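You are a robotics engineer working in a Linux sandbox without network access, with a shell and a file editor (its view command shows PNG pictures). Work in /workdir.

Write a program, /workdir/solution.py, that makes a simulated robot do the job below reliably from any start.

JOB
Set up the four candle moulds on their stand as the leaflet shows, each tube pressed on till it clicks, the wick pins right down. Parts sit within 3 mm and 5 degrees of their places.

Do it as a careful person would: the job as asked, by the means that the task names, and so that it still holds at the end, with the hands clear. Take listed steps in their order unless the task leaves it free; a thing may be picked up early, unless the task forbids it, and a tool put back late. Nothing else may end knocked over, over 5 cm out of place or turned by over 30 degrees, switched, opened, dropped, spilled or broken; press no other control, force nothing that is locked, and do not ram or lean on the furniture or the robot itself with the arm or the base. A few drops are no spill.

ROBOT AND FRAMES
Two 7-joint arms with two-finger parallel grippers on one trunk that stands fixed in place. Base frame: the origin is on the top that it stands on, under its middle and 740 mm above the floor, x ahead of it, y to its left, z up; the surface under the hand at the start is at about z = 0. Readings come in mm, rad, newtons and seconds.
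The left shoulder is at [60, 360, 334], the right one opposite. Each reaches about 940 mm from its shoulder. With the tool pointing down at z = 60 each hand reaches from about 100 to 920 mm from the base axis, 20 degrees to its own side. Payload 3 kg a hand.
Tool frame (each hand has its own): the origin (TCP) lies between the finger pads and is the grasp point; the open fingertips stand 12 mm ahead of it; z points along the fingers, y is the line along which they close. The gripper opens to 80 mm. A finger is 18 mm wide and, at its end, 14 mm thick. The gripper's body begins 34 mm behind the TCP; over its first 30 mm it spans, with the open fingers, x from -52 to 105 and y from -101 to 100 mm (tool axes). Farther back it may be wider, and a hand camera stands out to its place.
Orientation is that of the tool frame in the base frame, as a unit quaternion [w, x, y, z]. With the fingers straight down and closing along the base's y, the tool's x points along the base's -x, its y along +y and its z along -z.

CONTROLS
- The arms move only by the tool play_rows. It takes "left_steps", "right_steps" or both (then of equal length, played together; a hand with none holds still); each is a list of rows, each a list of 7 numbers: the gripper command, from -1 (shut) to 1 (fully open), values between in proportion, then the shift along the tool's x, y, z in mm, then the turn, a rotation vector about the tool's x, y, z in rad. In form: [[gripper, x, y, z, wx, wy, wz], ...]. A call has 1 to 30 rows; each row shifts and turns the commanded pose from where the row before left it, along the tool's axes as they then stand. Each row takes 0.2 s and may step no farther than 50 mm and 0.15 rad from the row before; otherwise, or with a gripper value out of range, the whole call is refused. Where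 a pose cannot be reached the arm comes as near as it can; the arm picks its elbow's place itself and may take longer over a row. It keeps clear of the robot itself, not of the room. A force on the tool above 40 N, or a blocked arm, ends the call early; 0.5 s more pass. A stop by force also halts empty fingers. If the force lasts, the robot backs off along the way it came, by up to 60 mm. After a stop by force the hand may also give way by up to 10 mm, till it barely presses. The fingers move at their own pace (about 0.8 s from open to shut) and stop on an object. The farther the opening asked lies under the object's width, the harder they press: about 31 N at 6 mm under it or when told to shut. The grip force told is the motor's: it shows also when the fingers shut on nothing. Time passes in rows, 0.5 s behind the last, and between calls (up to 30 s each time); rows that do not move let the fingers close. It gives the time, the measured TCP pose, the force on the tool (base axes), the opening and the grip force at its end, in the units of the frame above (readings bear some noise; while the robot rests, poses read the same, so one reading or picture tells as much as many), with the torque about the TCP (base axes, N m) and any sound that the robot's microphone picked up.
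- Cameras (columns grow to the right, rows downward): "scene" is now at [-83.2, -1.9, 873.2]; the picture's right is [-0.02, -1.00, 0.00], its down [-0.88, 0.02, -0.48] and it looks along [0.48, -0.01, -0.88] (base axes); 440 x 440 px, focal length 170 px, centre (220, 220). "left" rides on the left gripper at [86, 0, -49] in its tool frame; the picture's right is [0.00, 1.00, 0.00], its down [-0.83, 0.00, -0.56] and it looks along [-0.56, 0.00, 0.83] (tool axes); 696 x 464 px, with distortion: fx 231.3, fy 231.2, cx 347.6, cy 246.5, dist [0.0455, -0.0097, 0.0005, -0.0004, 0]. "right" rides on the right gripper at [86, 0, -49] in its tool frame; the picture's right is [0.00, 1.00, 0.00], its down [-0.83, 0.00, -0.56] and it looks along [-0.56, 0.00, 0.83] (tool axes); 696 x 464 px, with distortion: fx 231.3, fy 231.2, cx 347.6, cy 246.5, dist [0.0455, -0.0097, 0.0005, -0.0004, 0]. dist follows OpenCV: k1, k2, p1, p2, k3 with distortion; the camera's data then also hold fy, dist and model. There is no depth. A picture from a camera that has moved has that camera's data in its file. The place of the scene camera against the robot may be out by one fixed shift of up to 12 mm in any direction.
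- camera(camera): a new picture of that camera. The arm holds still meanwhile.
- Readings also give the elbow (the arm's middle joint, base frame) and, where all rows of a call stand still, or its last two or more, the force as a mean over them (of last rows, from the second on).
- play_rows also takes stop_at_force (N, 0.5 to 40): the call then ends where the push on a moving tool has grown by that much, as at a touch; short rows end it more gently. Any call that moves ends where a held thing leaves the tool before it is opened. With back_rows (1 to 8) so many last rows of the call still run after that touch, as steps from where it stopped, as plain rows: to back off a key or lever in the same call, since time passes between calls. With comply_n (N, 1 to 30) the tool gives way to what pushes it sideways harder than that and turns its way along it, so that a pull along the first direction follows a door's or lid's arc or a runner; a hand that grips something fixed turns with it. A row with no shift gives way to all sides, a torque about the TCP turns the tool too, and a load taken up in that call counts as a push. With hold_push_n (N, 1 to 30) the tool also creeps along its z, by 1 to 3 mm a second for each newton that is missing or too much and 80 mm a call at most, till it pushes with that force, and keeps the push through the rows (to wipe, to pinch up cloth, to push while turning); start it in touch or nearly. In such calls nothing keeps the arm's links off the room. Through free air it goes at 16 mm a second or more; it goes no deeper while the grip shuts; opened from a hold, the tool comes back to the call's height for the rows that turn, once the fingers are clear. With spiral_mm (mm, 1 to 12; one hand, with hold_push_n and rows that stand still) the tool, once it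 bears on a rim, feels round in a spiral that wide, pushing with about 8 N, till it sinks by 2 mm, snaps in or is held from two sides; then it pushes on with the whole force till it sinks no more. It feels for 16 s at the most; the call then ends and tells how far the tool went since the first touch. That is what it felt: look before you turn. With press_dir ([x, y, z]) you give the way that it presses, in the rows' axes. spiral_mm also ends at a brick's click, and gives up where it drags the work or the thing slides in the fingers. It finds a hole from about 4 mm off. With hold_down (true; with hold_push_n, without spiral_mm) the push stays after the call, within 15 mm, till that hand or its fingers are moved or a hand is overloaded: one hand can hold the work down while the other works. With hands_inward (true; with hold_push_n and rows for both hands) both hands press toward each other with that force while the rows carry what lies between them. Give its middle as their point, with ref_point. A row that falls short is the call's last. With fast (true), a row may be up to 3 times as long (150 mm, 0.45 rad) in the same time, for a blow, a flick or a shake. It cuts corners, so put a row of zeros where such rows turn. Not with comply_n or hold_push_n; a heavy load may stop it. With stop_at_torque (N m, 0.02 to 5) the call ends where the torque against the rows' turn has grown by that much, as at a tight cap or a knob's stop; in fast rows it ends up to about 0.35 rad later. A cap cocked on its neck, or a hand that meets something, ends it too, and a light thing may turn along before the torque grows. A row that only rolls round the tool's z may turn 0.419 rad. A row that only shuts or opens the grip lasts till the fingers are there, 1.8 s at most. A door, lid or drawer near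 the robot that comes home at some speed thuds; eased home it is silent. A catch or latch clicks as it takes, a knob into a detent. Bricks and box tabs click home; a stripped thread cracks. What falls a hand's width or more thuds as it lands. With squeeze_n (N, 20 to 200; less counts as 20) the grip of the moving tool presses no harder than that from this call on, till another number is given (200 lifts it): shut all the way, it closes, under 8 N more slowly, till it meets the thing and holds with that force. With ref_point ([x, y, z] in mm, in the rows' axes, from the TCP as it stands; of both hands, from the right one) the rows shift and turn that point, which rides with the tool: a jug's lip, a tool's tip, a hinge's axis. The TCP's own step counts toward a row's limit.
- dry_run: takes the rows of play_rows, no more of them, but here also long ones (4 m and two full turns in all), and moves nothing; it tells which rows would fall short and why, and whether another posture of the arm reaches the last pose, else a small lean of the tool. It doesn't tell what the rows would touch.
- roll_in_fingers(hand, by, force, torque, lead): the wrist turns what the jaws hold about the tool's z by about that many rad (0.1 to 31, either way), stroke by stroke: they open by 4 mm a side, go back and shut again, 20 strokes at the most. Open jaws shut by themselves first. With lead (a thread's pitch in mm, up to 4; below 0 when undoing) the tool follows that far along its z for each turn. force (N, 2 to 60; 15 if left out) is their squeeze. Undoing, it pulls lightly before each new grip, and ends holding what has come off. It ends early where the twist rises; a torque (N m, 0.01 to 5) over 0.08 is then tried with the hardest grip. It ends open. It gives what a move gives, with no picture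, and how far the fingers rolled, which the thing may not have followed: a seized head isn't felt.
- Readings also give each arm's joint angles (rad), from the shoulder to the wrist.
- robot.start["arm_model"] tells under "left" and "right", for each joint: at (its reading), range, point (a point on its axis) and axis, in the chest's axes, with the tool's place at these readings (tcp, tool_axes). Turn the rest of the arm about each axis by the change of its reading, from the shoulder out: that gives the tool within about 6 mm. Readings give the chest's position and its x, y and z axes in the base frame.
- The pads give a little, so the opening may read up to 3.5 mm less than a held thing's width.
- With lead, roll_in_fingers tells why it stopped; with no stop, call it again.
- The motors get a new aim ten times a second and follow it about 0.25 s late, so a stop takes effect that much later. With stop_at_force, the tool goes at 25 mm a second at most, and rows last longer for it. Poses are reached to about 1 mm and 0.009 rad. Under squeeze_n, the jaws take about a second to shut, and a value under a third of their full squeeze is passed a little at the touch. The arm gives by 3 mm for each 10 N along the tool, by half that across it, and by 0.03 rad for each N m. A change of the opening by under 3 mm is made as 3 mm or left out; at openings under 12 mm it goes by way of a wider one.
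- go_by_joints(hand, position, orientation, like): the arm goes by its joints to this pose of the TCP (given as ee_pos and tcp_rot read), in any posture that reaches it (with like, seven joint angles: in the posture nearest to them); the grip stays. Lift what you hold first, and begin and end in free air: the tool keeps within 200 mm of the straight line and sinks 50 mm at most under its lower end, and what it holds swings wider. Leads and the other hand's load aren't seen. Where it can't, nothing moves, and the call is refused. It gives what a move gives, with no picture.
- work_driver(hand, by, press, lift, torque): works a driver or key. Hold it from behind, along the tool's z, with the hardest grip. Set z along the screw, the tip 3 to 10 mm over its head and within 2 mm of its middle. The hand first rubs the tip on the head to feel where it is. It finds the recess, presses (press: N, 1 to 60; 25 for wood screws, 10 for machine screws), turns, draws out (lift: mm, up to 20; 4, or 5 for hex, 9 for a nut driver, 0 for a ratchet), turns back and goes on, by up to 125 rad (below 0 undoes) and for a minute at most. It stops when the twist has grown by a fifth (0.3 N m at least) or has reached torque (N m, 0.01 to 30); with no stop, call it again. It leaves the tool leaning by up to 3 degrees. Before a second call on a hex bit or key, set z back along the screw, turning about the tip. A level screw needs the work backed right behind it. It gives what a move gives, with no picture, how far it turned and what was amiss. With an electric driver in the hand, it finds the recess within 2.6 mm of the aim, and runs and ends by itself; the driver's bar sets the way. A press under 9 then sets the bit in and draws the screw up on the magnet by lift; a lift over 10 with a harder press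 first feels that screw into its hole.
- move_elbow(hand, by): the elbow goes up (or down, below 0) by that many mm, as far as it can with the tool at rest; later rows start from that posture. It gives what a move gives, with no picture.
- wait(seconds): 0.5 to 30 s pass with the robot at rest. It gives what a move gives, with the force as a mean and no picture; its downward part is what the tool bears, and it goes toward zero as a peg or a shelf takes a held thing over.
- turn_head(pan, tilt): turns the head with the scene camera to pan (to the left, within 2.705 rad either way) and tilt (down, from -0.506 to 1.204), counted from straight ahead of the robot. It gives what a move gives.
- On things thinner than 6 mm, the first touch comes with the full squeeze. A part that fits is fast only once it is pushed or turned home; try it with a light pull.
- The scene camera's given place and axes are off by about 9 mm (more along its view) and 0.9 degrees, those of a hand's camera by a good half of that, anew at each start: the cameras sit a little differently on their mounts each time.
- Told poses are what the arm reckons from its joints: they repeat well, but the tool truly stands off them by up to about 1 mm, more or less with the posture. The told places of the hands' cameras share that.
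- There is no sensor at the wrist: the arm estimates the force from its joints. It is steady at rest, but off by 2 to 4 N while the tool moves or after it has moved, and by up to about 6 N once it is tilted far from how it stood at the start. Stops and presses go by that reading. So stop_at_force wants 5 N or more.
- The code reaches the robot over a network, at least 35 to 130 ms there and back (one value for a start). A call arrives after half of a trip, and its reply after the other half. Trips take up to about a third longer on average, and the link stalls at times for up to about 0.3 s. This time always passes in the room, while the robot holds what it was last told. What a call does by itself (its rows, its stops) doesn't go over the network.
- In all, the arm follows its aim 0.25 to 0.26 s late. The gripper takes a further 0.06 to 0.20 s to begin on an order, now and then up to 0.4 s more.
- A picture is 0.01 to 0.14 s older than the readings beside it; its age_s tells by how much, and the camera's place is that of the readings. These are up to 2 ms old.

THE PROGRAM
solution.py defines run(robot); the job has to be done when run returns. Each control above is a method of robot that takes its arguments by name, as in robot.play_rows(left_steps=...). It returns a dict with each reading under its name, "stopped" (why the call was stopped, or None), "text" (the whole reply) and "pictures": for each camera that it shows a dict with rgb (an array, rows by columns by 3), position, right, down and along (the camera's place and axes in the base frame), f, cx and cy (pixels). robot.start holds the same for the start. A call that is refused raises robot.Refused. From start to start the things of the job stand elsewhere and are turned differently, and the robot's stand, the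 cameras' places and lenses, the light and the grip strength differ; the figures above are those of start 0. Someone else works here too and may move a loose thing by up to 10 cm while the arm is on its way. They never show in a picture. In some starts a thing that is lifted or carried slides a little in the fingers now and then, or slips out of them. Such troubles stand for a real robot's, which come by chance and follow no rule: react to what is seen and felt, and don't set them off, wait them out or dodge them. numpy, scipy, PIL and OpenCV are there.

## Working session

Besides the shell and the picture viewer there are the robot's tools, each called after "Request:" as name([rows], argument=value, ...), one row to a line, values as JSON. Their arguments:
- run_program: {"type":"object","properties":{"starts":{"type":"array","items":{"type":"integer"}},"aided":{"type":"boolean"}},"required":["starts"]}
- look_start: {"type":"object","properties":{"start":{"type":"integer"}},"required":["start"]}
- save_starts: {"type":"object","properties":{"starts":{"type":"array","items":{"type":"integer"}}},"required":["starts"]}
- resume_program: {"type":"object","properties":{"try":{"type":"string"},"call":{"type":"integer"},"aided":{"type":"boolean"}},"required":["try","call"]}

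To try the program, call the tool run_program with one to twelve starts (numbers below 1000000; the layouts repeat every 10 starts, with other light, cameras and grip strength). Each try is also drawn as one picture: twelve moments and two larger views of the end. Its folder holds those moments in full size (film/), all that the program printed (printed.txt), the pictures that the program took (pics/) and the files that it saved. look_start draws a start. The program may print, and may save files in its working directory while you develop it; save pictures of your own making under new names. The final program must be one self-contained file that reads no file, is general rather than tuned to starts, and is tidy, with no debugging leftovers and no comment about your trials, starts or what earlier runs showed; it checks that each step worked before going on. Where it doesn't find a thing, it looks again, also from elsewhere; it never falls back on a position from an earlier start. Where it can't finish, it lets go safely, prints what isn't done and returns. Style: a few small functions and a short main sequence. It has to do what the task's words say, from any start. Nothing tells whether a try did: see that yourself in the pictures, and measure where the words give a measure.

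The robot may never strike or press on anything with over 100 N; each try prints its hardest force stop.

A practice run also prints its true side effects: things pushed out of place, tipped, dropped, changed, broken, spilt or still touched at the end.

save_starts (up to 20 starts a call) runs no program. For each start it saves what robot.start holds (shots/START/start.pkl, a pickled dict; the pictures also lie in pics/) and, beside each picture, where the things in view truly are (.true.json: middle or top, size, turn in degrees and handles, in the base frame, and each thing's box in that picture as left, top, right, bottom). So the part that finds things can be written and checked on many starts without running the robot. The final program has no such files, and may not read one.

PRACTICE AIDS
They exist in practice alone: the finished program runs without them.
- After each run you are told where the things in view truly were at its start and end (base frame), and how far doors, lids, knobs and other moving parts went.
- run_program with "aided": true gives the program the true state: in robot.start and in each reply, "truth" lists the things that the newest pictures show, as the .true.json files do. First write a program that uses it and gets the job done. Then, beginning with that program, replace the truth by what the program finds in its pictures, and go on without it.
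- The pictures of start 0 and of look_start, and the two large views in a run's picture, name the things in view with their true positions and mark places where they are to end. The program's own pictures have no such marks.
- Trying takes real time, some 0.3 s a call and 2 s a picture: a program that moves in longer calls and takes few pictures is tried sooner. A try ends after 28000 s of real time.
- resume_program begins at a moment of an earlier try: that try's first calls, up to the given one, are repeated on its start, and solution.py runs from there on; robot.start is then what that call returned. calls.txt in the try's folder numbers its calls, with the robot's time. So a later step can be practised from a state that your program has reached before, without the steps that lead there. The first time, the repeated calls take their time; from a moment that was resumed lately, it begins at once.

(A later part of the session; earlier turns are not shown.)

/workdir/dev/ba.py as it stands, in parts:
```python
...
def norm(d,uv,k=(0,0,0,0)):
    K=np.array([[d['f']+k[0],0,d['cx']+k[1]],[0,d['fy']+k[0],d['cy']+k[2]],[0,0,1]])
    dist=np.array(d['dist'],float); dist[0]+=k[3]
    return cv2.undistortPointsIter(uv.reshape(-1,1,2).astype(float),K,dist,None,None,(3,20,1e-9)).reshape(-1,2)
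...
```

View /workdir/v/a.png

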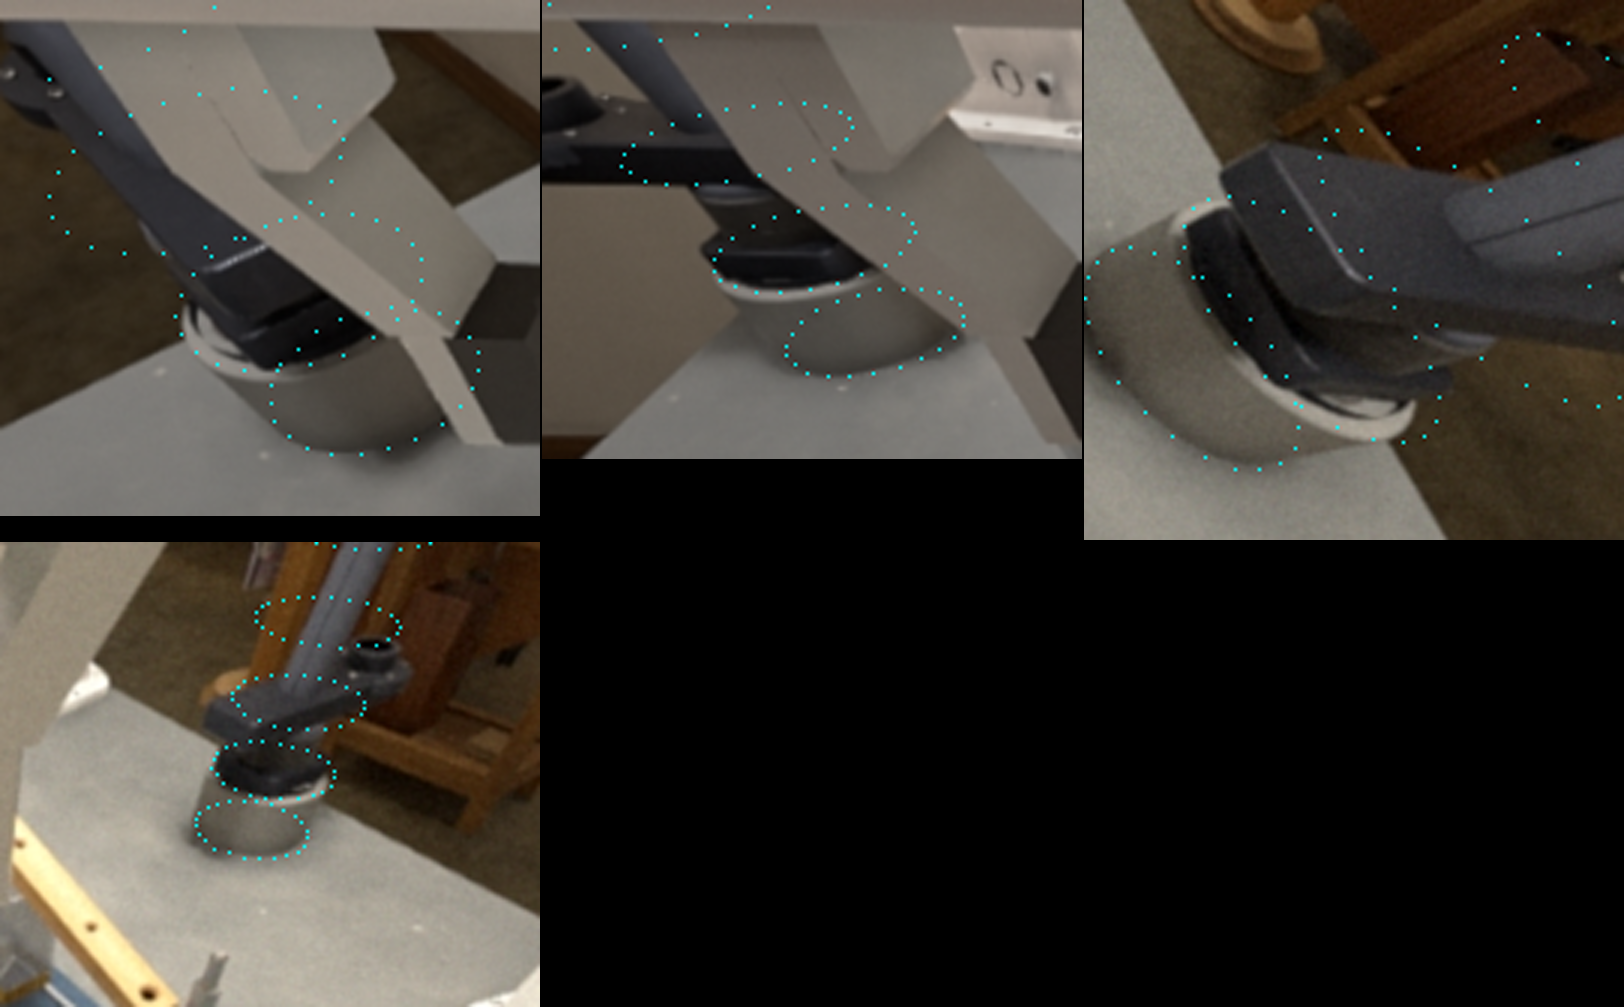

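```bash
cd /workdir; mkdir -p src; cat > src/a_poses.py <<'E'
"""Sets up the four candle moulds on their stand: feet, tubes, wick bar, wick pins.

Lengths are in mm and angles in degrees. A pose is a 4 x 4 matrix in the base frame.
"""
import itertools

import cv2
import numpy as np
from scipy.optimize import least_squares
from scipy.spatial.transform import Rotation


class NotDone(Exception):
    """A step that could not be finished."""


# ---------------------------------------------------------------- poses

def frame(position=(0, 0, 0), turn=(0, 0, 0)):
    pose = np.eye(4)
    pose[:3, :3] = cv2.Rodrigues(np.radians(np.asarray(turn, float)))[0]
    pose[:3, 3] = position
    return pose


def level(x=0, y=0, z=0, yaw=0):
    return frame((x, y, z), (0, 0, yaw))


def downward(lean=0):
    """Fingers down, the hand leaning toward its camera's side by that angle."""
    return frame(turn=(0, 180 - lean, 0))


def raised(pose, by):
    return level(z=by) @ pose


def at_height(pose, z):
    return raised(pose, z - pose[2, 3])


def moved(pose, points):
    return points @ pose[:3, :3].T + pose[:3, 3]


def yaw_of(pose):
    return np.degrees(np.arctan2(-pose[0, 1], pose[1, 1]))


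def between(start, end):
    """Shift and turn that lead from one pose to another, in the axes of the first."""
    step = np.linalg.inv(start) @ end
    return np.r_[step[:3, 3], Rotation.from_matrix(step[:3, :3]).as_rotvec(degrees=True)]


def length(vectors):
    return np.linalg.norm(vectors, axis=-1)


E
cat > src/d_arm.py <<'E'
# ---------------------------------------------------------------- arms

WRIST = 210          # from the grasp point back to the wrist


class Arm:
    """One arm with its gripper and hand camera."""

    def __init__(self, robot, hand):
        self.robot, self.hand, self.reading = robot, hand, robot.start
        self.side = 1 if hand == "left" else -1
        self.shoulder = np.array([60.0, 360.0 * self.side, 334.0])
        self.rest = level(410, 490 * self.side, 400) @ downward()
        self.opening = 80
        self.mount = np.eye(4)      # how the camera sits off its told place

    def read(self, name):
        return self.reading[f"{self.hand}_{name}"]

    @property
    def pose(self):
        w, x, y, z = self.read("tcp_rot")
        return frame(self.read("ee_pos"), Rotation.from_quat([x, y, z, w]).as_rotvec(degrees=True))

    def polar(self, pose):
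        """Radius, bearing and height of the wrist, roll off the middle of its range, and lean."""
        x, y, z = pose[:3, 3] - WRIST * pose[:3, 2] - self.shoulder
        bearing, yaw = np.degrees(np.arctan2(y, x)), yaw_of(pose)
        roll = (yaw - bearing + 45 * self.side + 180) % 360 - 180
        return np.r_[np.hypot(x, y), bearing, z, roll, between(level(yaw=yaw) @ downward(), pose)[3:]]

    def from_polar(self, radius, bearing, z, roll, *lean):
        wrist = level(*self.shoulder, bearing) @ level(radius, 0, z, roll - 45 * self.side)
        return wrist @ downward() @ frame(turn=lean) @ level(z=WRIST)

    def ease(self, pose):
        """Margin to the limits of reach (mm) and of wrist roll (degrees), whichever is less."""
        radius, _, z, roll = self.polar(pose)[:4]
        span = np.hypot(radius - 88, z)
        return min(span - 215, 706 - span, radius - 200, 2 * (160 - abs(roll)))

    def arc(self, start, goal, parts):
        a, b = self.polar(start), self.polar(goal)
        return [self.from_polar(*(a + (b - a) * t)) for t in np.linspace(0, 1, parts + 1)]

    def rows(self, poses):
        steps = [between(a, b) for a, b in zip(poses, poses[1:])]
        return [[self.opening / 40 - 1, *s[:3].tolist(), *np.radians(s[3:]).tolist()] for s in steps]

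    def play(self, rows, **options):
        """Plays rows; tells whether they ran without a stop."""
        for first in range(0, len(rows), 30):
            self.reading = self.robot.play_rows(**{f"{self.hand}_steps": rows[first:first + 30]}, **options)
            if self.reading["stopped"]:
                return False
        return True

    def move(self, goal, step=45, **options):
        probe = np.array(self.rows(self.arc(self.pose, goal, 12)))
        parts = 12 * max(length(probe[:, 1:4]).max() / step, length(probe[:, 4:]).max() / 0.14)
        return self.play(self.rows(self.arc(self.pose, goal, int(parts) + 1)), **options)

    def grip(self, opening):
        self.opening = float(np.clip(opening, 0, 80))
        self.play(self.rows([np.eye(4)] * 2))
        return self.read("width")

    def reaches(self, waypoints):
        poses = [self.pose]
        for goal in waypoints:
            poses += self.arc(poses[-1], goal, 4)[1:]
        return "fall short" not in self.robot.dry_run(**{f"{self.hand}_steps": self.rows(poses)})["text"]


E
cat > dev/t_survey.py <<'E'
import pickle
def snap(robot, arm, tag, n=[0]):
    r = robot.camera(camera=arm.hand)
    d = dict(r['pictures'][arm.hand]); d['truth'] = r.get('truth'); d['cam'] = arm.hand; d['tool'] = arm.pose; d['width'] = arm.read('width')
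    pickle.dump(d, open(f'p{n[0]:02d}_{arm.hand}_{tag}.pkl', 'wb')); n[0] += 1

def run(robot):
    arms = [Arm(robot, 'left'), Arm(robot, 'right')]
    for arm in arms:
        arm.move(at_height(arm.pose, 400)); arm.move(arm.rest)
    for arm in arms:
        s = arm.side
        for x, y, z, yaw in ((400, 330, 340, 0), (380, 30, 340, 60), (250, 40, 340, 0), (330, 200, 340, -90), (360, 40, 340, -180), (310, 40, 220, -135), (300, 20, 200, -90), (290, 0, 220, -20)):
            goal = level(x, y * s, z, yaw * s) @ downward()
            ok = arm.move(goal)
            print(arm.hand, x, y, z, yaw, ok, between(goal, arm.pose).round(1), round(arm.ease(goal)), arm.read('elbow'))
            snap(robot, arm, 's')
        arm.move(at_height(arm.pose, 400)); arm.move(arm.rest)
    print(arm.reading['time_s'])
E
cat src/a_poses.py src/d_arm.py dev/t_survey.py > solution.py
```

```text
(no output)
```

Request:
run_program(starts=[0,1,2,3,4,5,6,7,8,9,11,16], aided=true)

```text
start 0: the program ran to its end; ended at 55 s after 40 calls; force stops 0; side effects: none; picture: runs/007_start0/film.png
truly, at the start (base frame, mm): candle mould stand middle [322.0, 34.0, 70.0], turned -88.0 degrees; round foot middle [466.0, 178.0, 13.0], turned -63.0 degrees; square foot middle [297.0, 291.0, 13.0], turned -84.0 degrees; hexagonal foot middle [345.0, 366.0, 13.0], turned -77.0 degrees; oval foot middle [412.0, 369.0, 13.0], turned -86.0 degrees; wick bar middle [203.0, 129.0, 7.0], turned -95.0 degrees; wick pin middle [564.0, 365.0, 77.0], turned -122.0 degrees; wick pin middle [543.0, 331.0, 77.0], turned -122.0 degrees; wick pin middle [522.0, 296.0, 77.0], turned -122.0 degrees; wick pin middle [501.0, 262.0, 77.0], turned -122.0 degrees; round tube middle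 [192.0, -282.0, 40.0], turned -105.0 degrees; square tube middle [365.0, -338.0, 40.0], turned -111.0 degrees; hexagonal tube middle [227.0, -177.0, 40.0], turned -87.0 degrees; oval tube middle [246.0, -287.0, 40.0], turned -84.0 degrees; leaflet middle [552.0, -106.0, 133.0], turned -89.0 degrees; pin block middle [531.0, 313.0, 25.0], turned -122.0 degrees
truly, at the end (base frame, mm): candle mould stand middle [322.0, 34.0, 70.0], turned -88.0 degrees; round foot middle [466.0, 178.0, 13.0], turned -63.0 degrees; square foot middle [297.0, 291.0, 13.0], turned -84.0 degrees; hexagonal foot middle [345.0, 366.0, 13.0], turned -77.0 degrees; oval foot middle [412.0, 369.0, 13.0], turned -86.0 degrees; wick bar middle [203.0, 129.0, 7.0], turned -95.0 degrees; wick pin middle [564.0, 365.0, 77.0], turned -122.0 degrees; wick pin middle [543.0, 331.0, 77.0], turned -122.0 degrees; wick pin middle [522.0, 296.0, 77.0], turned -122.0 degrees; wick pin middle [501.0, 262.0, 77.0], turned -122.0 degrees; round tube middle [192.0, -282.0, 40.0], turned -105.0 degrees; square tube middle [365.0, -338.0, 40.0], turned -111.0 degrees; hexagonal tube middle [227.0, -177.0, 40.0], turned -87.0 degrees; oval tube middle [246.0, -287.0, 40.0], turned -84.0 degrees; pin block middle [531.0, 313.0, 25.0], turned -122.0 degrees; square candle middle [660.0, -510.0, 41.0], turned -70.0 degrees
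left 400 330 340 0 True [ 0.  -0.3  1.  -0.3 -0.  -0.1] 118 [-70.1, 350.0, 633.1]
left 380 30 340 60 True [ 0.6  0.7 -0.9 -0.2 -0.1 -0.1] 18 [0.3, 301.0, 650.2]
left 250 40 340 0 True [-0.5  0.6 -0.7  0.3 -0.2  0.2] 111 [-89.0, 372.0, 624.9]
left 330 200 340 -90 True [ 0.  -0.5  1.   0.6 -0.1  0.1] 98 [-72.1, 448.9, 619.1]
left 360 40 340 -180 True [ 0.6 -0.3  1.   0.2  0.3  0. ] 144 [56.1, 391.0, 659.0]
left 310 40 220 -135 True [-0.1  0.  -0.5  0.1  0.  -0.3] 117 [62.1, 359.0, 661.1]
left 300 20 200 -90 True [-0.2  0.4 -0.8 -0.1 -0.1  0. ] 122 [70.1, 333.9, 658.9]
left 290 0 220 -20 True [ 0.8 -0.1  0.  -0.1 -0.1  0. ] 138 [57.2, 331.9, 659.1]
right 400 330 340 0 True [0.1 0.3 0.1 0.2 0.  0.1] 118 [-69.1, -375.9, 633.9]
right 380 30 340 60 True [-1.2 -0.8 -0.7  0.1  0.4  0. ] 18 [13.0, -317.9, 654.2]
right 250 40 340 0 True [-0.4  0.9 -0.3  0.1 -0.1 -0.1] 111 [-68.1, -386.9, 633.1]
right 330 200 340 -90 True [-0.3  0.1  0.6  0.1  0.1 -0. ] 98 [-61.0, -469.0, 617.0]
right 360 40 340 -180 True [ 0.3  0.2  0.   0.  -0.5  0.1] 144 [67.1, -399.1, 658.0]
right 310 40 220 -135 True [ 0.1 -0.1  0.   0.3  0.2  0.2] 117 [69.0, -364.0, 660.0]
right 300 20 200 -90 True [-0.4  0.  -0.7 -0.   0.3  0.2] 122 [75.0, -337.2, 659.1]
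right 290 0 220 -20 True [ 0.4  0.   0.2 -0.2 -0.2 -0.4] 138 [66.1, -338.1, 660.0]
55.0

start 1: the program ran to its end; ended at 55 s after 40 calls; force stops 0; side effects: none; picture: runs/007_start1/film.png
truly, at the start (base frame, mm): candle mould stand middle [301.0, 39.0, 70.0], turned -98.0 degrees; round foot middle [363.0, 272.0, 13.0], turned -105.0 degrees; hexagonal foot middle [352.0, 385.0, 13.0], turned -109.0 degrees; wick pin middle [471.0, 410.0, 77.0], turned -87.0 degrees; wick pin middle [473.0, 370.0, 77.0], turned -88.0 degrees; wick pin middle [475.0, 330.0, 77.0], turned -87.0 degrees; wick pin middle [477.0, 290.0, 77.0], turned -87.0 degrees; round tube middle [146.0, -242.0, 40.0], turned -71.0 degrees; square tube middle [452.0, -275.0, 40.0], turned -98.0 degrees; hexagonal tube middle [276.0, -227.0, 40.0], turned -103.0 degrees; oval tube middle [365.0, -220.0, 40.0], turned -113.0 degrees; leaflet middle [588.0, 21.0, 133.0], turned -76.0 degrees; pin block middle [473.0, 349.0, 25.0], turned -87.0 degrees
truly, at the end (base frame, mm): candle mould stand middle [301.0, 39.0, 70.0], turned -98.0 degrees; round foot middle [363.0, 272.0, 13.0], turned -105.0 degrees; square foot middle [257.0, 264.0, 13.0], turned -95.0 degrees; hexagonal foot middle [352.0, 385.0, 13.0], turned -109.0 degrees; wick bar middle [179.0, 91.0, 7.0], turned -86.0 degrees; wick pin middle [475.0, 330.0, 77.0], turned -87.0 degrees; wick pin middle [477.0, 290.0, 77.0], turned -87.0 degrees; round tube middle [146.0, -242.0, 40.0], turned -71.0 degrees; square tube middle [452.0, -275.0, 40.0], turned -98.0 degrees; hexagonal tube middle [276.0, -227.0, 40.0], turned -103.0 degrees; oval tube middle [365.0, -220.0, 40.0], turned -113.0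 degrees; pin block middle [473.0, 349.0, 25.0], turned -87.0 degrees; square candle middle [660.0, -510.0, 41.0], turned -70.0 degrees; hexagonal candle middle [660.0, -430.0, 41.0], turned -90.0 degrees
left 400 330 340 0 True [-0.9  0.7  0.4 -0.2  0.   0. ] 118 [-70.0, 332.0, 632.0]
left 380 30 340 60 True [ 0.  -0.7 -1.2 -0.4  0.  -0.4] 18 [-12.0, 284.0, 643.0]
left 250 40 340 0 True [-1.   1.2  1.1  0.5 -0.2  0.5] 111 [-100.9, 360.1, 618.1]
left 330 200 340 -90 True [-0.1 -1.1 -0.5 -0.2  0.3  0.2] 98 [-83.0, 434.0, 618.0]
left 360 40 340 -180 True [ 1.2  0.7 -0.9 -0.1 -0.5 -0.1] 144 [50.8, 384.2, 659.7]
left 310 40 220 -135 True [ 0.8  0.1  0.3 -0.2  0.3 -0.4] 117 [56.0, 355.0, 660.9]
left 300 20 200 -90 True [-0.2 -0.1 -0.2  0.2  0.1  0.2] 122 [66.0, 330.9, 659.3]
left 290 0 220 -20 True [ 0.2  0.5  0.8  0.3 -0.2 -0.1] 138 [53.1, 329.0, 659.0]
right 400 330 340 0 True [0.  0.2 0.6 0.2 0.3 0.2] 118 [-63.9, -404.9, 633.0]
right 380 30 340 60 True [ 0.4 -1.6 -1.  -0.1 -0.1 -0.1] 18 [23.8, -332.1, 657.1]
right 250 40 340 0 True [-0.6 -0.3 -0.2 -0.2 -0.1 -0.3] 111 [-49.9, -403.0, 638.9]
right 330 200 340 -90 True [ 0.6  0.3  0.5 -0.2 -0.1 -0. ] 98 [-44.9, -490.8, 614.0]
right 360 40 340 -180 True [ 0.5 -0.7 -1.1 -0.3  0.1  0.1] 144 [81.0, -410.1, 656.0]
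right 310 40 220 -135 True [-0.1  0.1  0.9  0.1 -0.4  0.3] 117 [82.0, -373.9, 660.0]
right 300 20 200 -90 True [-0.6  0.2 -0.5  0.2  0.1 -0.2] 122 [84.0, -344.2, 659.1]
right 290 0 220 -20 True [ 0.1 -0.3  0.   0.  -0.1  0.1] 138 [72.0, -341.2, 660.0]
55.0

start 2: the program ran to its end; ended at 52 s after 40 calls; force stops 0; side effects: none; picture: runs/007_start2/film.png
truly, at the start (base frame, mm): candle mould stand middle [307.0, 25.0, 70.0], turned -87.0 degrees; round foot middle [351.0, 264.0, 13.0], turned -104.0 degrees; hexagonal foot middle [347.0, 364.0, 13.0], turned -76.0 degrees; wick pin middle [477.0, 359.0, 77.0], turned -103.0 degrees; wick pin middle [468.0, 320.0, 77.0], turned -103.0 degrees; wick pin middle [459.0, 281.0, 77.0], turned -103.0 degrees; wick pin middle [450.0, 242.0, 77.0], turned -103.0 degrees; round tube middle [207.0, -250.0, 40.0], turned -121.0 degrees; square tube middle [368.0, -354.0, 40.0], turned -84.0 degrees; hexagonal tube middle [296.0, -221.0, 40.0], turned -96.0 degrees; oval tube middle [372.0, -269.0, 40.0], turned -61.0 degrees; leaflet middle [584.0, -72.0, 133.0], turned -76.0 degrees; pin block middle [463.0, 300.0, 25.0], turned -103.0 degrees
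truly, at the end (base frame, mm): candle mould stand middle [307.0, 25.0, 70.0], turned -87.0 degrees; round foot middle [351.0, 264.0, 13.0], turned -104.0 degrees; square foot middle [228.0, 273.0, 13.0], turned -81.0 degrees; hexagonal foot middle [347.0, 364.0, 13.0], turned -76.0 degrees; wick bar middle [154.0, 40.0, 7.0], turned -94.0 degrees; wick pin middle [468.0, 320.0, 77.0], turned -103.0 degrees; wick pin middle [459.0, 281.0, 77.0], turned -103.0 degrees; wick pin middle [450.0, 242.0, 77.0], turned -103.0 degrees; round tube middle [207.0, -250.0, 40.0], turned -121.0 degrees; square tube middle [368.0, -354.0, 40.0], turned -84.0 degrees; hexagonal tube middle [296.0, -221.0, 40.0], turned -96.0 degrees; oval tube middle [372.0, -269.0, 40.0], turned -61.0 degrees; pin block middle [463.0, 300.0, 25.0], turned -103.0 degrees; square candle middle [660.0, -510.0, 41.0], turned -70.0 degrees; hexagonal candle middle [660.0, -430.0, 41.0], turned -90.0 degrees
left 400 330 340 0 True [-0.6  0.1 -0.1 -0.2 -0.  -0.1] 118 [-70.0, 350.1, 632.9]
left 380 30 340 60 True [ 1.1 -0.1  0.3 -0.3 -0.  -0. ] 18 [1.7, 300.9, 649.8]
left 250 40 340 0 True [ 0.4  1.2 -0.2  0.2 -0.3 -0. ] 111 [-88.9, 372.8, 623.9]
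left 330 200 340 -90 True [0.1 0.6 1.1 0.5 0.2 0.4] 98 [-71.0, 449.0, 620.1]
left 360 40 340 -180 True [ 1.   0.2 -0.9 -0.   0.   0. ] 144 [57.1, 391.1, 659.1]
left 310 40 220 -135 True [-0.1 -0.1 -0.5 -0.2  0.2 -0.4] 117 [62.0, 359.1, 661.0]
left 300 20 200 -90 True [ 0.   0.6  0.5  0.1 -0.1 -0.1] 122 [71.1, 334.0, 658.9]
left 290 0 220 -20 True [ 0.4 -0.5 -0.4 -0.2 -0.2 -0.1] 138 [56.9, 331.9, 659.0]
right 400 330 340 0 True [-0.3  0.2  1.2  0.5 -0.1  0.1] 118 [-65.1, -404.0, 633.0]
right 380 30 340 60 True [ 0.8 -0.9 -1.4  0.1  0.2  0.3] 18 [24.9, -331.0, 657.1]
right 250 40 340 0 True [-0.9 -1.  -0.3 -0.3 -0.2 -0.3] 111 [-48.0, -405.0, 639.0]
right 330 200 340 -90 True [-0.5  0.  -0.2 -0.2 -0.1 -0.4] 98 [-42.9, -493.8, 614.0]
right 360 40 340 -180 True [ 1.3 -0.3  0.2 -0.5  0.   0.5] 144 [84.0, -412.1, 656.0]
right 310 40 220 -135 True [ 0.1 -0.2  0.8  0.3  0.1  0. ] 117 [82.2, -374.3, 660.0]
right 300 20 200 -90 True [ 0.1  0.4 -0.2 -0.2 -0.3  0.3] 122 [84.1, -344.0, 659.2]
right 290 0 220 -20 True [ 0.  -0.4 -0.3  0.2  0.  -0.4] 138 [72.0, -341.0, 660.2]
51.9

start 3: the program ran to its end; ended at 54 s after 40 calls; force stops 0; side effects: none; picture: runs/007_start3/film.png
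truly, at the start (base frame, mm): candle mould stand middle [295.0, 4.0, 70.0], turned -84.0 degrees; round foot middle [367.0, 261.0, 13.0], turned -105.0 degrees; square foot middle [231.0, 233.0, 13.0], turned -66.0 degrees; hexagonal foot middle [368.0, 382.0, 13.0], turned -125.0 degrees; oval foot middle [267.0, 342.0, 13.0], turned -117.0 degrees; wick bar middle [168.0, -20.0, 7.0], turned -80.0 degrees; wick pin middle [461.0, 369.0, 77.0], turned -55.0 degrees; wick pin middle [483.0, 336.0, 77.0], turned -55.0 degrees; wick pin middle [506.0, 303.0, 77.0], turned -55.0 degrees; wick pin middle [529.0, 270.0, 77.0], turned -55.0 degrees; round tube middle [226.0, -276.0, 40.0], turned -111.0 degrees; square tube middle [348.0, -346.0, 40.0], turned -98.0 degrees; hexagonal tube middle [309.0, -253.0, 40.0], turned -91.0 degrees; oval tube middle [378.0, -249.0, 40.0], turned -95.0 degrees; leaflet middle [578.0, -11.0, 133.0], turned -108.0 degrees; pin block middle [495.0, 318.0, 25.0], turned -55.0 degrees
truly, at the end (base frame, mm): candle mould stand middle [295.0, 4.0, 70.0], turned -84.0 degrees; round foot middle [367.0, 261.0, 13.0], turned -105.0 degrees; square foot middle [231.0, 233.0, 13.0], turned -66.0 degrees; hexagonal foot middle [368.0, 382.0, 13.0], turned -125.0 degrees; oval foot middle [267.0, 342.0, 13.0], turned -117.0 degrees; wick bar middle [168.0, -20.0, 7.0], turned -80.0 degrees; wick pin middle [461.0, 369.0, 77.0], turned -55.0 degrees; wick pin middle [483.0, 336.0, 77.0], turned -55.0 degrees; wick pin middle [506.0, 303.0, 77.0], turned -55.0 degrees; wick pin middle [529.0, 270.0, 77.0], turned -55.0 degrees; round tube middle [226.0, -276.0, 40.0], turned -111.0 degrees; square tube middle [348.0, -346.0, 40.0],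 turned -98.0 degrees; hexagonal tube middle [309.0, -253.0, 40.0], turned -91.0 degrees; oval tube middle [378.0, -249.0, 40.0], turned -95.0 degrees; pin block middle [495.0, 318.0, 25.0], turned -55.0 degrees; square candle middle [660.0, -510.0, 41.0], turned -70.0 degrees
left 400 330 340 0 True [ 0.2 -0.1 -0.1 -0.2 -0.  -0.1] 118 [-72.2, 332.0, 631.1]
left 380 30 340 60 True [ 0.7  0.5 -0.1 -0.1  0.2 -0. ] 18 [-14.0, 283.9, 643.1]
left 250 40 340 0 True [-0.2  0.2  0.   0.3 -0.2  0.3] 111 [-99.1, 361.8, 618.9]
left 330 200 340 -90 True [ 0.6 -0.5 -0.6  0.5  0.2  0.2] 98 [-81.0, 436.0, 619.0]
left 360 40 340 -180 True [ 1.3  0.3 -0.4  0.3  0.1 -0.3] 144 [51.1, 383.9, 660.1]
left 310 40 220 -135 True [ 1.   0.   0.9 -0.2 -0.2 -0.2] 117 [57.0, 354.9, 661.0]
left 300 20 200 -90 True [-0.4 -0.2  0.3 -0.1 -0.1 -0.3] 122 [67.0, 331.0, 659.0]
left 290 0 220 -20 True [-0.1  0.4 -0.9 -0.3 -0.2  0.3] 138 [53.0, 329.0, 658.8]
right 400 330 340 0 True [0.9 0.3 1.  0.2 0.6 0.2] 118 [-66.0, -385.0, 634.0]
right 380 30 340 60 True [ 1.3 -1.3 -2.9 -0.1 -0.2  0. ] 18 [15.2, -321.9, 655.0]
right 250 40 340 0 True [ 0.  -1.5  1.  -0.3 -0.3 -0.3] 111 [-64.2, -393.9, 634.1]
right 330 200 340 -90 True [ 0.2 -0.3  0.7 -0.2 -0.2 -0.1] 98 [-54.0, -476.7, 616.9]
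right 360 40 340 -180 True [ 0.5 -0.7  0.2 -0.3 -0.2  0.2] 144 [71.1, -402.0, 657.9]
right 310 40 220 -135 True [ 0.3 -0.7  0.   0.1  0.1  0. ] 117 [73.1, -366.9, 659.9]
right 300 20 200 -90 True [ 0.  -0.3 -0.3  0.   0.2  0.2] 122 [77.8, -339.0, 659.0]
right 290 0 220 -20 True [ 0.5 -0.  -0.2 -0.3 -0.2  0.2] 138 [69.0, -340.2, 660.2]
53.7

start 4: the program ran to its end; ended at 55 s after 40 calls; force stops 0; side effects: none; picture: runs/007_start4/film.png
truly, at the start (base frame, mm): candle mould stand middle [292.0, 49.0, 70.0], turned -92.0 degrees; round foot middle [376.0, 285.0, 13.0], turned -74.0 degrees; square foot middle [152.0, 247.0, 13.0], turned -124.0 degrees; hexagonal foot middle [423.0, 365.0, 13.0], turned -100.0 degrees; oval foot middle [190.0, 341.0, 13.0], turned -83.0 degrees; wick bar middle [186.0, 11.0, 7.0], turned -86.0 degrees; wick pin middle [530.0, 406.0, 77.0], turned -100.0 degrees; wick pin middle [523.0, 367.0, 77.0], turned -100.0 degrees; wick pin middle [516.0, 327.0, 77.0], turned -100.0 degrees; wick pin middle [509.0, 288.0, 77.0], turned -100.0 degrees; round tube middle [170.0, -292.0, 40.0], turned -113.0 degrees; square tube middle [438.0, -239.0, 40.0], turned -126.0 degrees; hexagonal tube middle [259.0, -184.0, 40.0], turned -79.0 degrees; oval tube middle [443.0, -153.0, 40.0], turned -126.0 degrees; hexagonal candle middle [660.0, -380.0, 41.0], turned -90.0 degrees; square candle middle [660.0, -460.0, 41.0], turned -70.0 degrees
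truly, at the end (base frame, mm): candle mould stand middle [292.0, 49.0, 70.0], turned -92.0 degrees; round foot middle [376.0, 285.0, 13.0], turned -74.0 degrees; square foot middle [152.0, 247.0, 13.0], turned -124.0 degrees; hexagonal foot middle [423.0, 365.0, 13.0], turned -100.0 degrees; oval foot middle [190.0, 341.0, 13.0], turned -83.0 degrees; wick bar middle [186.0, 11.0, 7.0], turned -86.0 degrees; wick pin middle [523.0, 367.0, 77.0], turned -100.0 degrees; wick pin middle [516.0, 327.0, 77.0], turned -100.0 degrees; wick pin middle [509.0, 288.0, 77.0], turned -100.0 degrees; round tube middle [170.0, -292.0, 40.0], turned -113.0 degrees; square tube middle [438.0, -239.0, 40.0], turned -126.0 degrees; hexagonal tube middle [259.0, -184.0, 40.0], turned -79.0 degrees; oval tube middle [443.0, -153.0, 40.0], turned -126.0 degrees; pin block middle [518.0, 346.0, 25.0], turned -100.0 degrees; square candle middle [660.0, -460.0, 41.0], turned -70.0 degrees
left 400 330 340 0 True [-1.   0.2 -1.  -0.  -0.  -0.3] 118 [-71.0, 332.0, 632.0]
left 380 30 340 60 True [ 0.2 -0.2 -1.3  0.  -0.3 -0.3] 18 [-14.0, 283.9, 642.8]
left 250 40 340 0 True [ 0.1  0.6 -0.6  0.5 -0.1  0.5] 111 [-102.1, 360.1, 617.0]
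left 330 200 340 -90 True [ 0.9 -0.3  0.8  0.4 -0.2 -0.2] 98 [-80.9, 436.0, 619.1]
left 360 40 340 -180 True [0.2 0.6 0.3 0.3 0.  0.2] 144 [50.9, 385.0, 660.0]
left 310 40 220 -135 True [ 0.1 -0.2  0.1 -0.3  0.  -0.5] 117 [57.0, 355.1, 661.2]
left 300 20 200 -90 True [-0.3  0.1 -0.5  0.2 -0.1  0.2] 122 [67.2, 331.0, 659.0]
left 290 0 220 -20 True [ 0.3  0.6 -0.4 -0.3 -0.3  0. ] 138 [52.9, 328.9, 658.9]
right 400 330 340 0 True [ 0.4  0.3 -0.3  0.3  0.   0.1] 118 [-71.0, -353.8, 633.1]
right 380 30 340 60 True [ 0.5 -0.7 -2.3 -0.1  0.3  0.2] 18 [0.4, -303.9, 650.0]
right 250 40 340 0 True [-0.6 -0.9  0.  -0.3 -0.3 -0.5] 111 [-82.9, -376.9, 627.1]
right 330 200 340 -90 True [ 0.4  0.5 -0.6 -0.3  0.3 -0. ] 98 [-69.9, -453.9, 618.9]
right 360 40 340 -180 True [ 0.4 -0.2  0.  -0.2  0.   0.1] 144 [59.0, -393.0, 659.1]
right 310 40 220 -135 True [-0.5  0.5  0.6 -0.   0.   0. ] 117 [64.1, -359.9, 661.1]
right 300 20 200 -90 True [-0.1 -0.6 -0.4  0.  -0.3  0.3] 122 [72.1, -335.1, 659.1]
right 290 0 220 -20 True [ 0.4  0.3 -0.3  0.  -0.1 -0. ] 138 [59.0, -333.0, 659.2]
54.7

start 5: the program ran to its end; ended at 58 s after 40 calls; force stops 0; side effects: none; picture: runs/007_start5/film.png
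truly, at the start (base frame, mm): candle mould stand middle [265.0, 39.0, 70.0], turned -94.0 degrees; round foot middle [311.0, 288.0, 13.0], turned -92.0 degrees; square foot middle [222.0, 287.0, 13.0], turned -72.0 degrees; hexagonal foot middle [314.0, 397.0, 13.0], turned -74.0 degrees; wick bar middle [141.0, 56.0, 7.0], turned -97.0 degrees; wick pin middle [451.0, 377.0, 77.0], turned -104.0 degrees; wick pin middle [442.0, 339.0, 77.0], turned -104.0 degrees; wick pin middle [432.0, 300.0, 77.0], turned -104.0 degrees; wick pin middle [423.0, 261.0, 77.0], turned -104.0 degrees; round tube middle [296.0, -308.0, 40.0], turned -107.0 degrees; square tube middle [409.0, -276.0, 40.0], turned -85.0 degrees; hexagonal tube middle [185.0, -210.0, 40.0], turned -123.0 degrees; oval tube middle [335.0, -206.0, 40.0], turned -84.0 degrees; leaflet middle [575.0, -87.0, 133.0], turned -90.0 degrees; pin block middle [436.0, 318.0, 25.0], turned -104.0 degrees
truly, at the end (base frame, mm): candle mould stand middle [265.0, 39.0, 70.0], turned -94.0 degrees; round foot middle [311.0, 288.0, 13.0], turned -92.0 degrees; square foot middle [222.0, 287.0, 13.0], turned -72.0 degrees; hexagonal foot middle [314.0, 397.0, 13.0], turned -74.0 degrees; oval foot middle [214.0, 405.0, 13.0], turned -118.0 degrees; wick bar middle [141.0, 56.0, 7.0], turned -97.0 degrees; wick pin middle [451.0, 377.0, 77.0], turned -104.0 degrees; wick pin middle [442.0, 339.0, 77.0], turned -104.0 degrees; wick pin middle [432.0, 300.0, 77.0], turned -104.0 degrees; wick pin middle [423.0, 261.0, 77.0], turned -104.0 degrees; round tube middle [296.0, -308.0, 40.0], turned -107.0 degrees; square tube middle [409.0, -276.0, 40.0], turned -85.0 degrees; hexagonal tube middle [185.0, -210.0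, 40.0], turned -123.0 degrees; oval tube middle [335.0, -206.0, 40.0], turned -84.0 degrees; pin block middle [436.0, 318.0, 25.0], turned -104.0 degrees; square candle middle [610.0, -510.0, 41.0], turned -70.0 degrees
left 400 330 340 0 True [ 0.4 -0.8 -0.7 -0.1 -0.   0. ] 118 [-73.1, 314.9, 629.1]
left 380 30 340 60 True [ 0.2  0.2 -1.1 -0.1  0.1 -0.1] 18 [-29.0, 264.0, 633.1]
left 250 40 340 0 True [-0.1  1.2 -0.6  0.3 -0.1 -0. ] 111 [-115.9, 347.0, 609.0]
left 330 200 340 -90 True [-0.6  0.3  0.   0.2  0.4  0.2] 98 [-88.1, 418.0, 619.0]
left 360 40 340 -180 True [ 0.6 -0.1 -1.  -0.3  0.   0.2] 144 [42.9, 380.1, 660.0]
left 310 40 220 -135 True [-0.1 -0.3  0.8  0.2  0.3 -0.5] 117 [52.1, 350.0, 660.1]
left 300 20 200 -90 True [ 0.6  0.3 -0.2 -0.  -0.5  0.2] 122 [61.9, 328.9, 659.1]
left 290 0 220 -20 True [ 0.8 -0.2 -0.6  0.   0.2 -0.3] 138 [48.0, 326.0, 659.1]
right 400 330 340 0 True [0.7 0.4 0.5 0.2 0.  0.1] 118 [-67.8, -384.1, 633.2]
right 380 30 340 60 True [ 0.2  0.4 -0.8  0.3  0.2  0.3] 18 [18.1, -320.9, 655.8]
right 250 40 340 0 True [-0.3 -1.4  0.  -0.5 -0.2 -0.5] 111 [-64.0, -394.0, 633.9]
right 330 200 340 -90 True [ 0.  -0.1 -0.8 -0.2  0.5 -0. ] 98 [-54.1, -477.1, 617.1]
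right 360 40 340 -180 True [-0.1  0.5 -0.3  0.  -0.1  0.2] 144 [70.9, -404.0, 656.8]
right 310 40 220 -135 True [-0.1 -0.8  0.  -0.2  0.2  0. ] 117 [74.2, -366.0, 660.0]
right 300 20 200 -90 True [-0.1  0.  -0.7  0.1 -0.1  0.3] 122 [78.0, -339.9, 660.0]
right 290 0 220 -20 True [ 0.2 -0.   1.1 -0.1 -0.1 -0. ] 138 [70.0, -339.0, 659.9]
57.5

start 6: the program ran to its end; ended at 54 s after 40 calls; force stops 0; side effects: none; picture: runs/007_start6/film.png
truly, at the start (base frame, mm): candle mould stand middle [257.0, 0.0, 70.0], turned -99.0 degrees; round foot middle [301.0, 253.0, 13.0], turned -77.0 degrees; square foot middle [223.0, 276.0, 13.0], turned -112.0 degrees; hexagonal foot middle [318.0, 345.0, 13.0], turned -85.0 degrees; oval foot middle [145.0, 243.0, 13.0], turned -59.0 degrees; wick bar middle [133.0, -51.0, 7.0], turned -94.0 degrees; wick pin middle [405.0, 385.0, 77.0], turned -65.0 degrees; wick pin middle [422.0, 349.0, 77.0], turned -65.0 degrees; wick pin middle [439.0, 313.0, 77.0], turned -65.0 degrees; wick pin middle [456.0, 277.0, 77.0], turned -65.0 degrees; round tube middle [186.0, -297.0, 40.0], turned -102.0 degrees; square tube middle [419.0, -338.0, 40.0], turned -119.0 degrees; hexagonal tube middle [233.0, -252.0, 40.0], turned -81.0 degrees; oval tube middle [406.0, -217.0, 40.0], turned -109.0 degrees; leaflet middle [575.0, -122.0, 133.0], turned -90.0 degrees; pin block middle [430.0, 330.0, 25.0], turned -65.0 degrees
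truly, at the end (base frame, mm): candle mould stand middle [257.0, 0.0, 70.0], turned -99.0 degrees; round foot middle [301.0, 253.0, 13.0], turned -77.0 degrees; square foot middle [223.0, 276.0, 13.0], turned -112.0 degrees; hexagonal foot middle [318.0, 345.0, 13.0], turned -85.0 degrees; oval foot middle [145.0, 243.0, 13.0], turned -59.0 degrees; wick bar middle [133.0, -51.0, 7.0], turned -94.0 degrees; wick pin middle [405.0, 385.0, 77.0], turned -65.0 degrees; wick pin middle [422.0, 349.0, 77.0], turned -65.0 degrees; wick pin middle [439.0, 313.0, 77.0], turned -65.0 degrees; wick pin middle [456.0, 277.0, 77.0], turned -65.0 degrees; round tube middle [186.0, -297.0, 40.0], turned -102.0 degrees; square tube middle [419.0, -338.0, 40.0], turned -119.0 degrees; hexagonal tube middle [233.0, -252.0, 40.0], turned -81.0 degrees; oval tube middle [406.0, -217.0, 40.0], turned -109.0 degrees; pin block middle [430.0, 330.0, 25.0], turned -65.0 degrees; square candle middle [610.0, -510.0, 41.0], turned -70.0 degrees
left 400 330 340 0 True [ 0.3 -0.1 -0.4 -0.2 -0.  -0.1] 118 [-72.2, 329.0, 630.9]
left 380 30 340 60 True [-0.2  0.4 -1.   0.   0.2 -0.3] 18 [-16.1, 282.2, 642.2]
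left 250 40 340 0 True [-0.3  1.  -1.1  0.3 -0.1  0.3] 111 [-104.0, 359.1, 617.0]
left 330 200 340 -90 True [ 0.5  0.  -0.3  0.2  0.2  0. ] 98 [-82.9, 431.1, 618.9]
left 360 40 340 -180 True [ 0.2  1.2  0.3  0.2 -0.1 -0.1] 144 [49.1, 381.9, 660.2]
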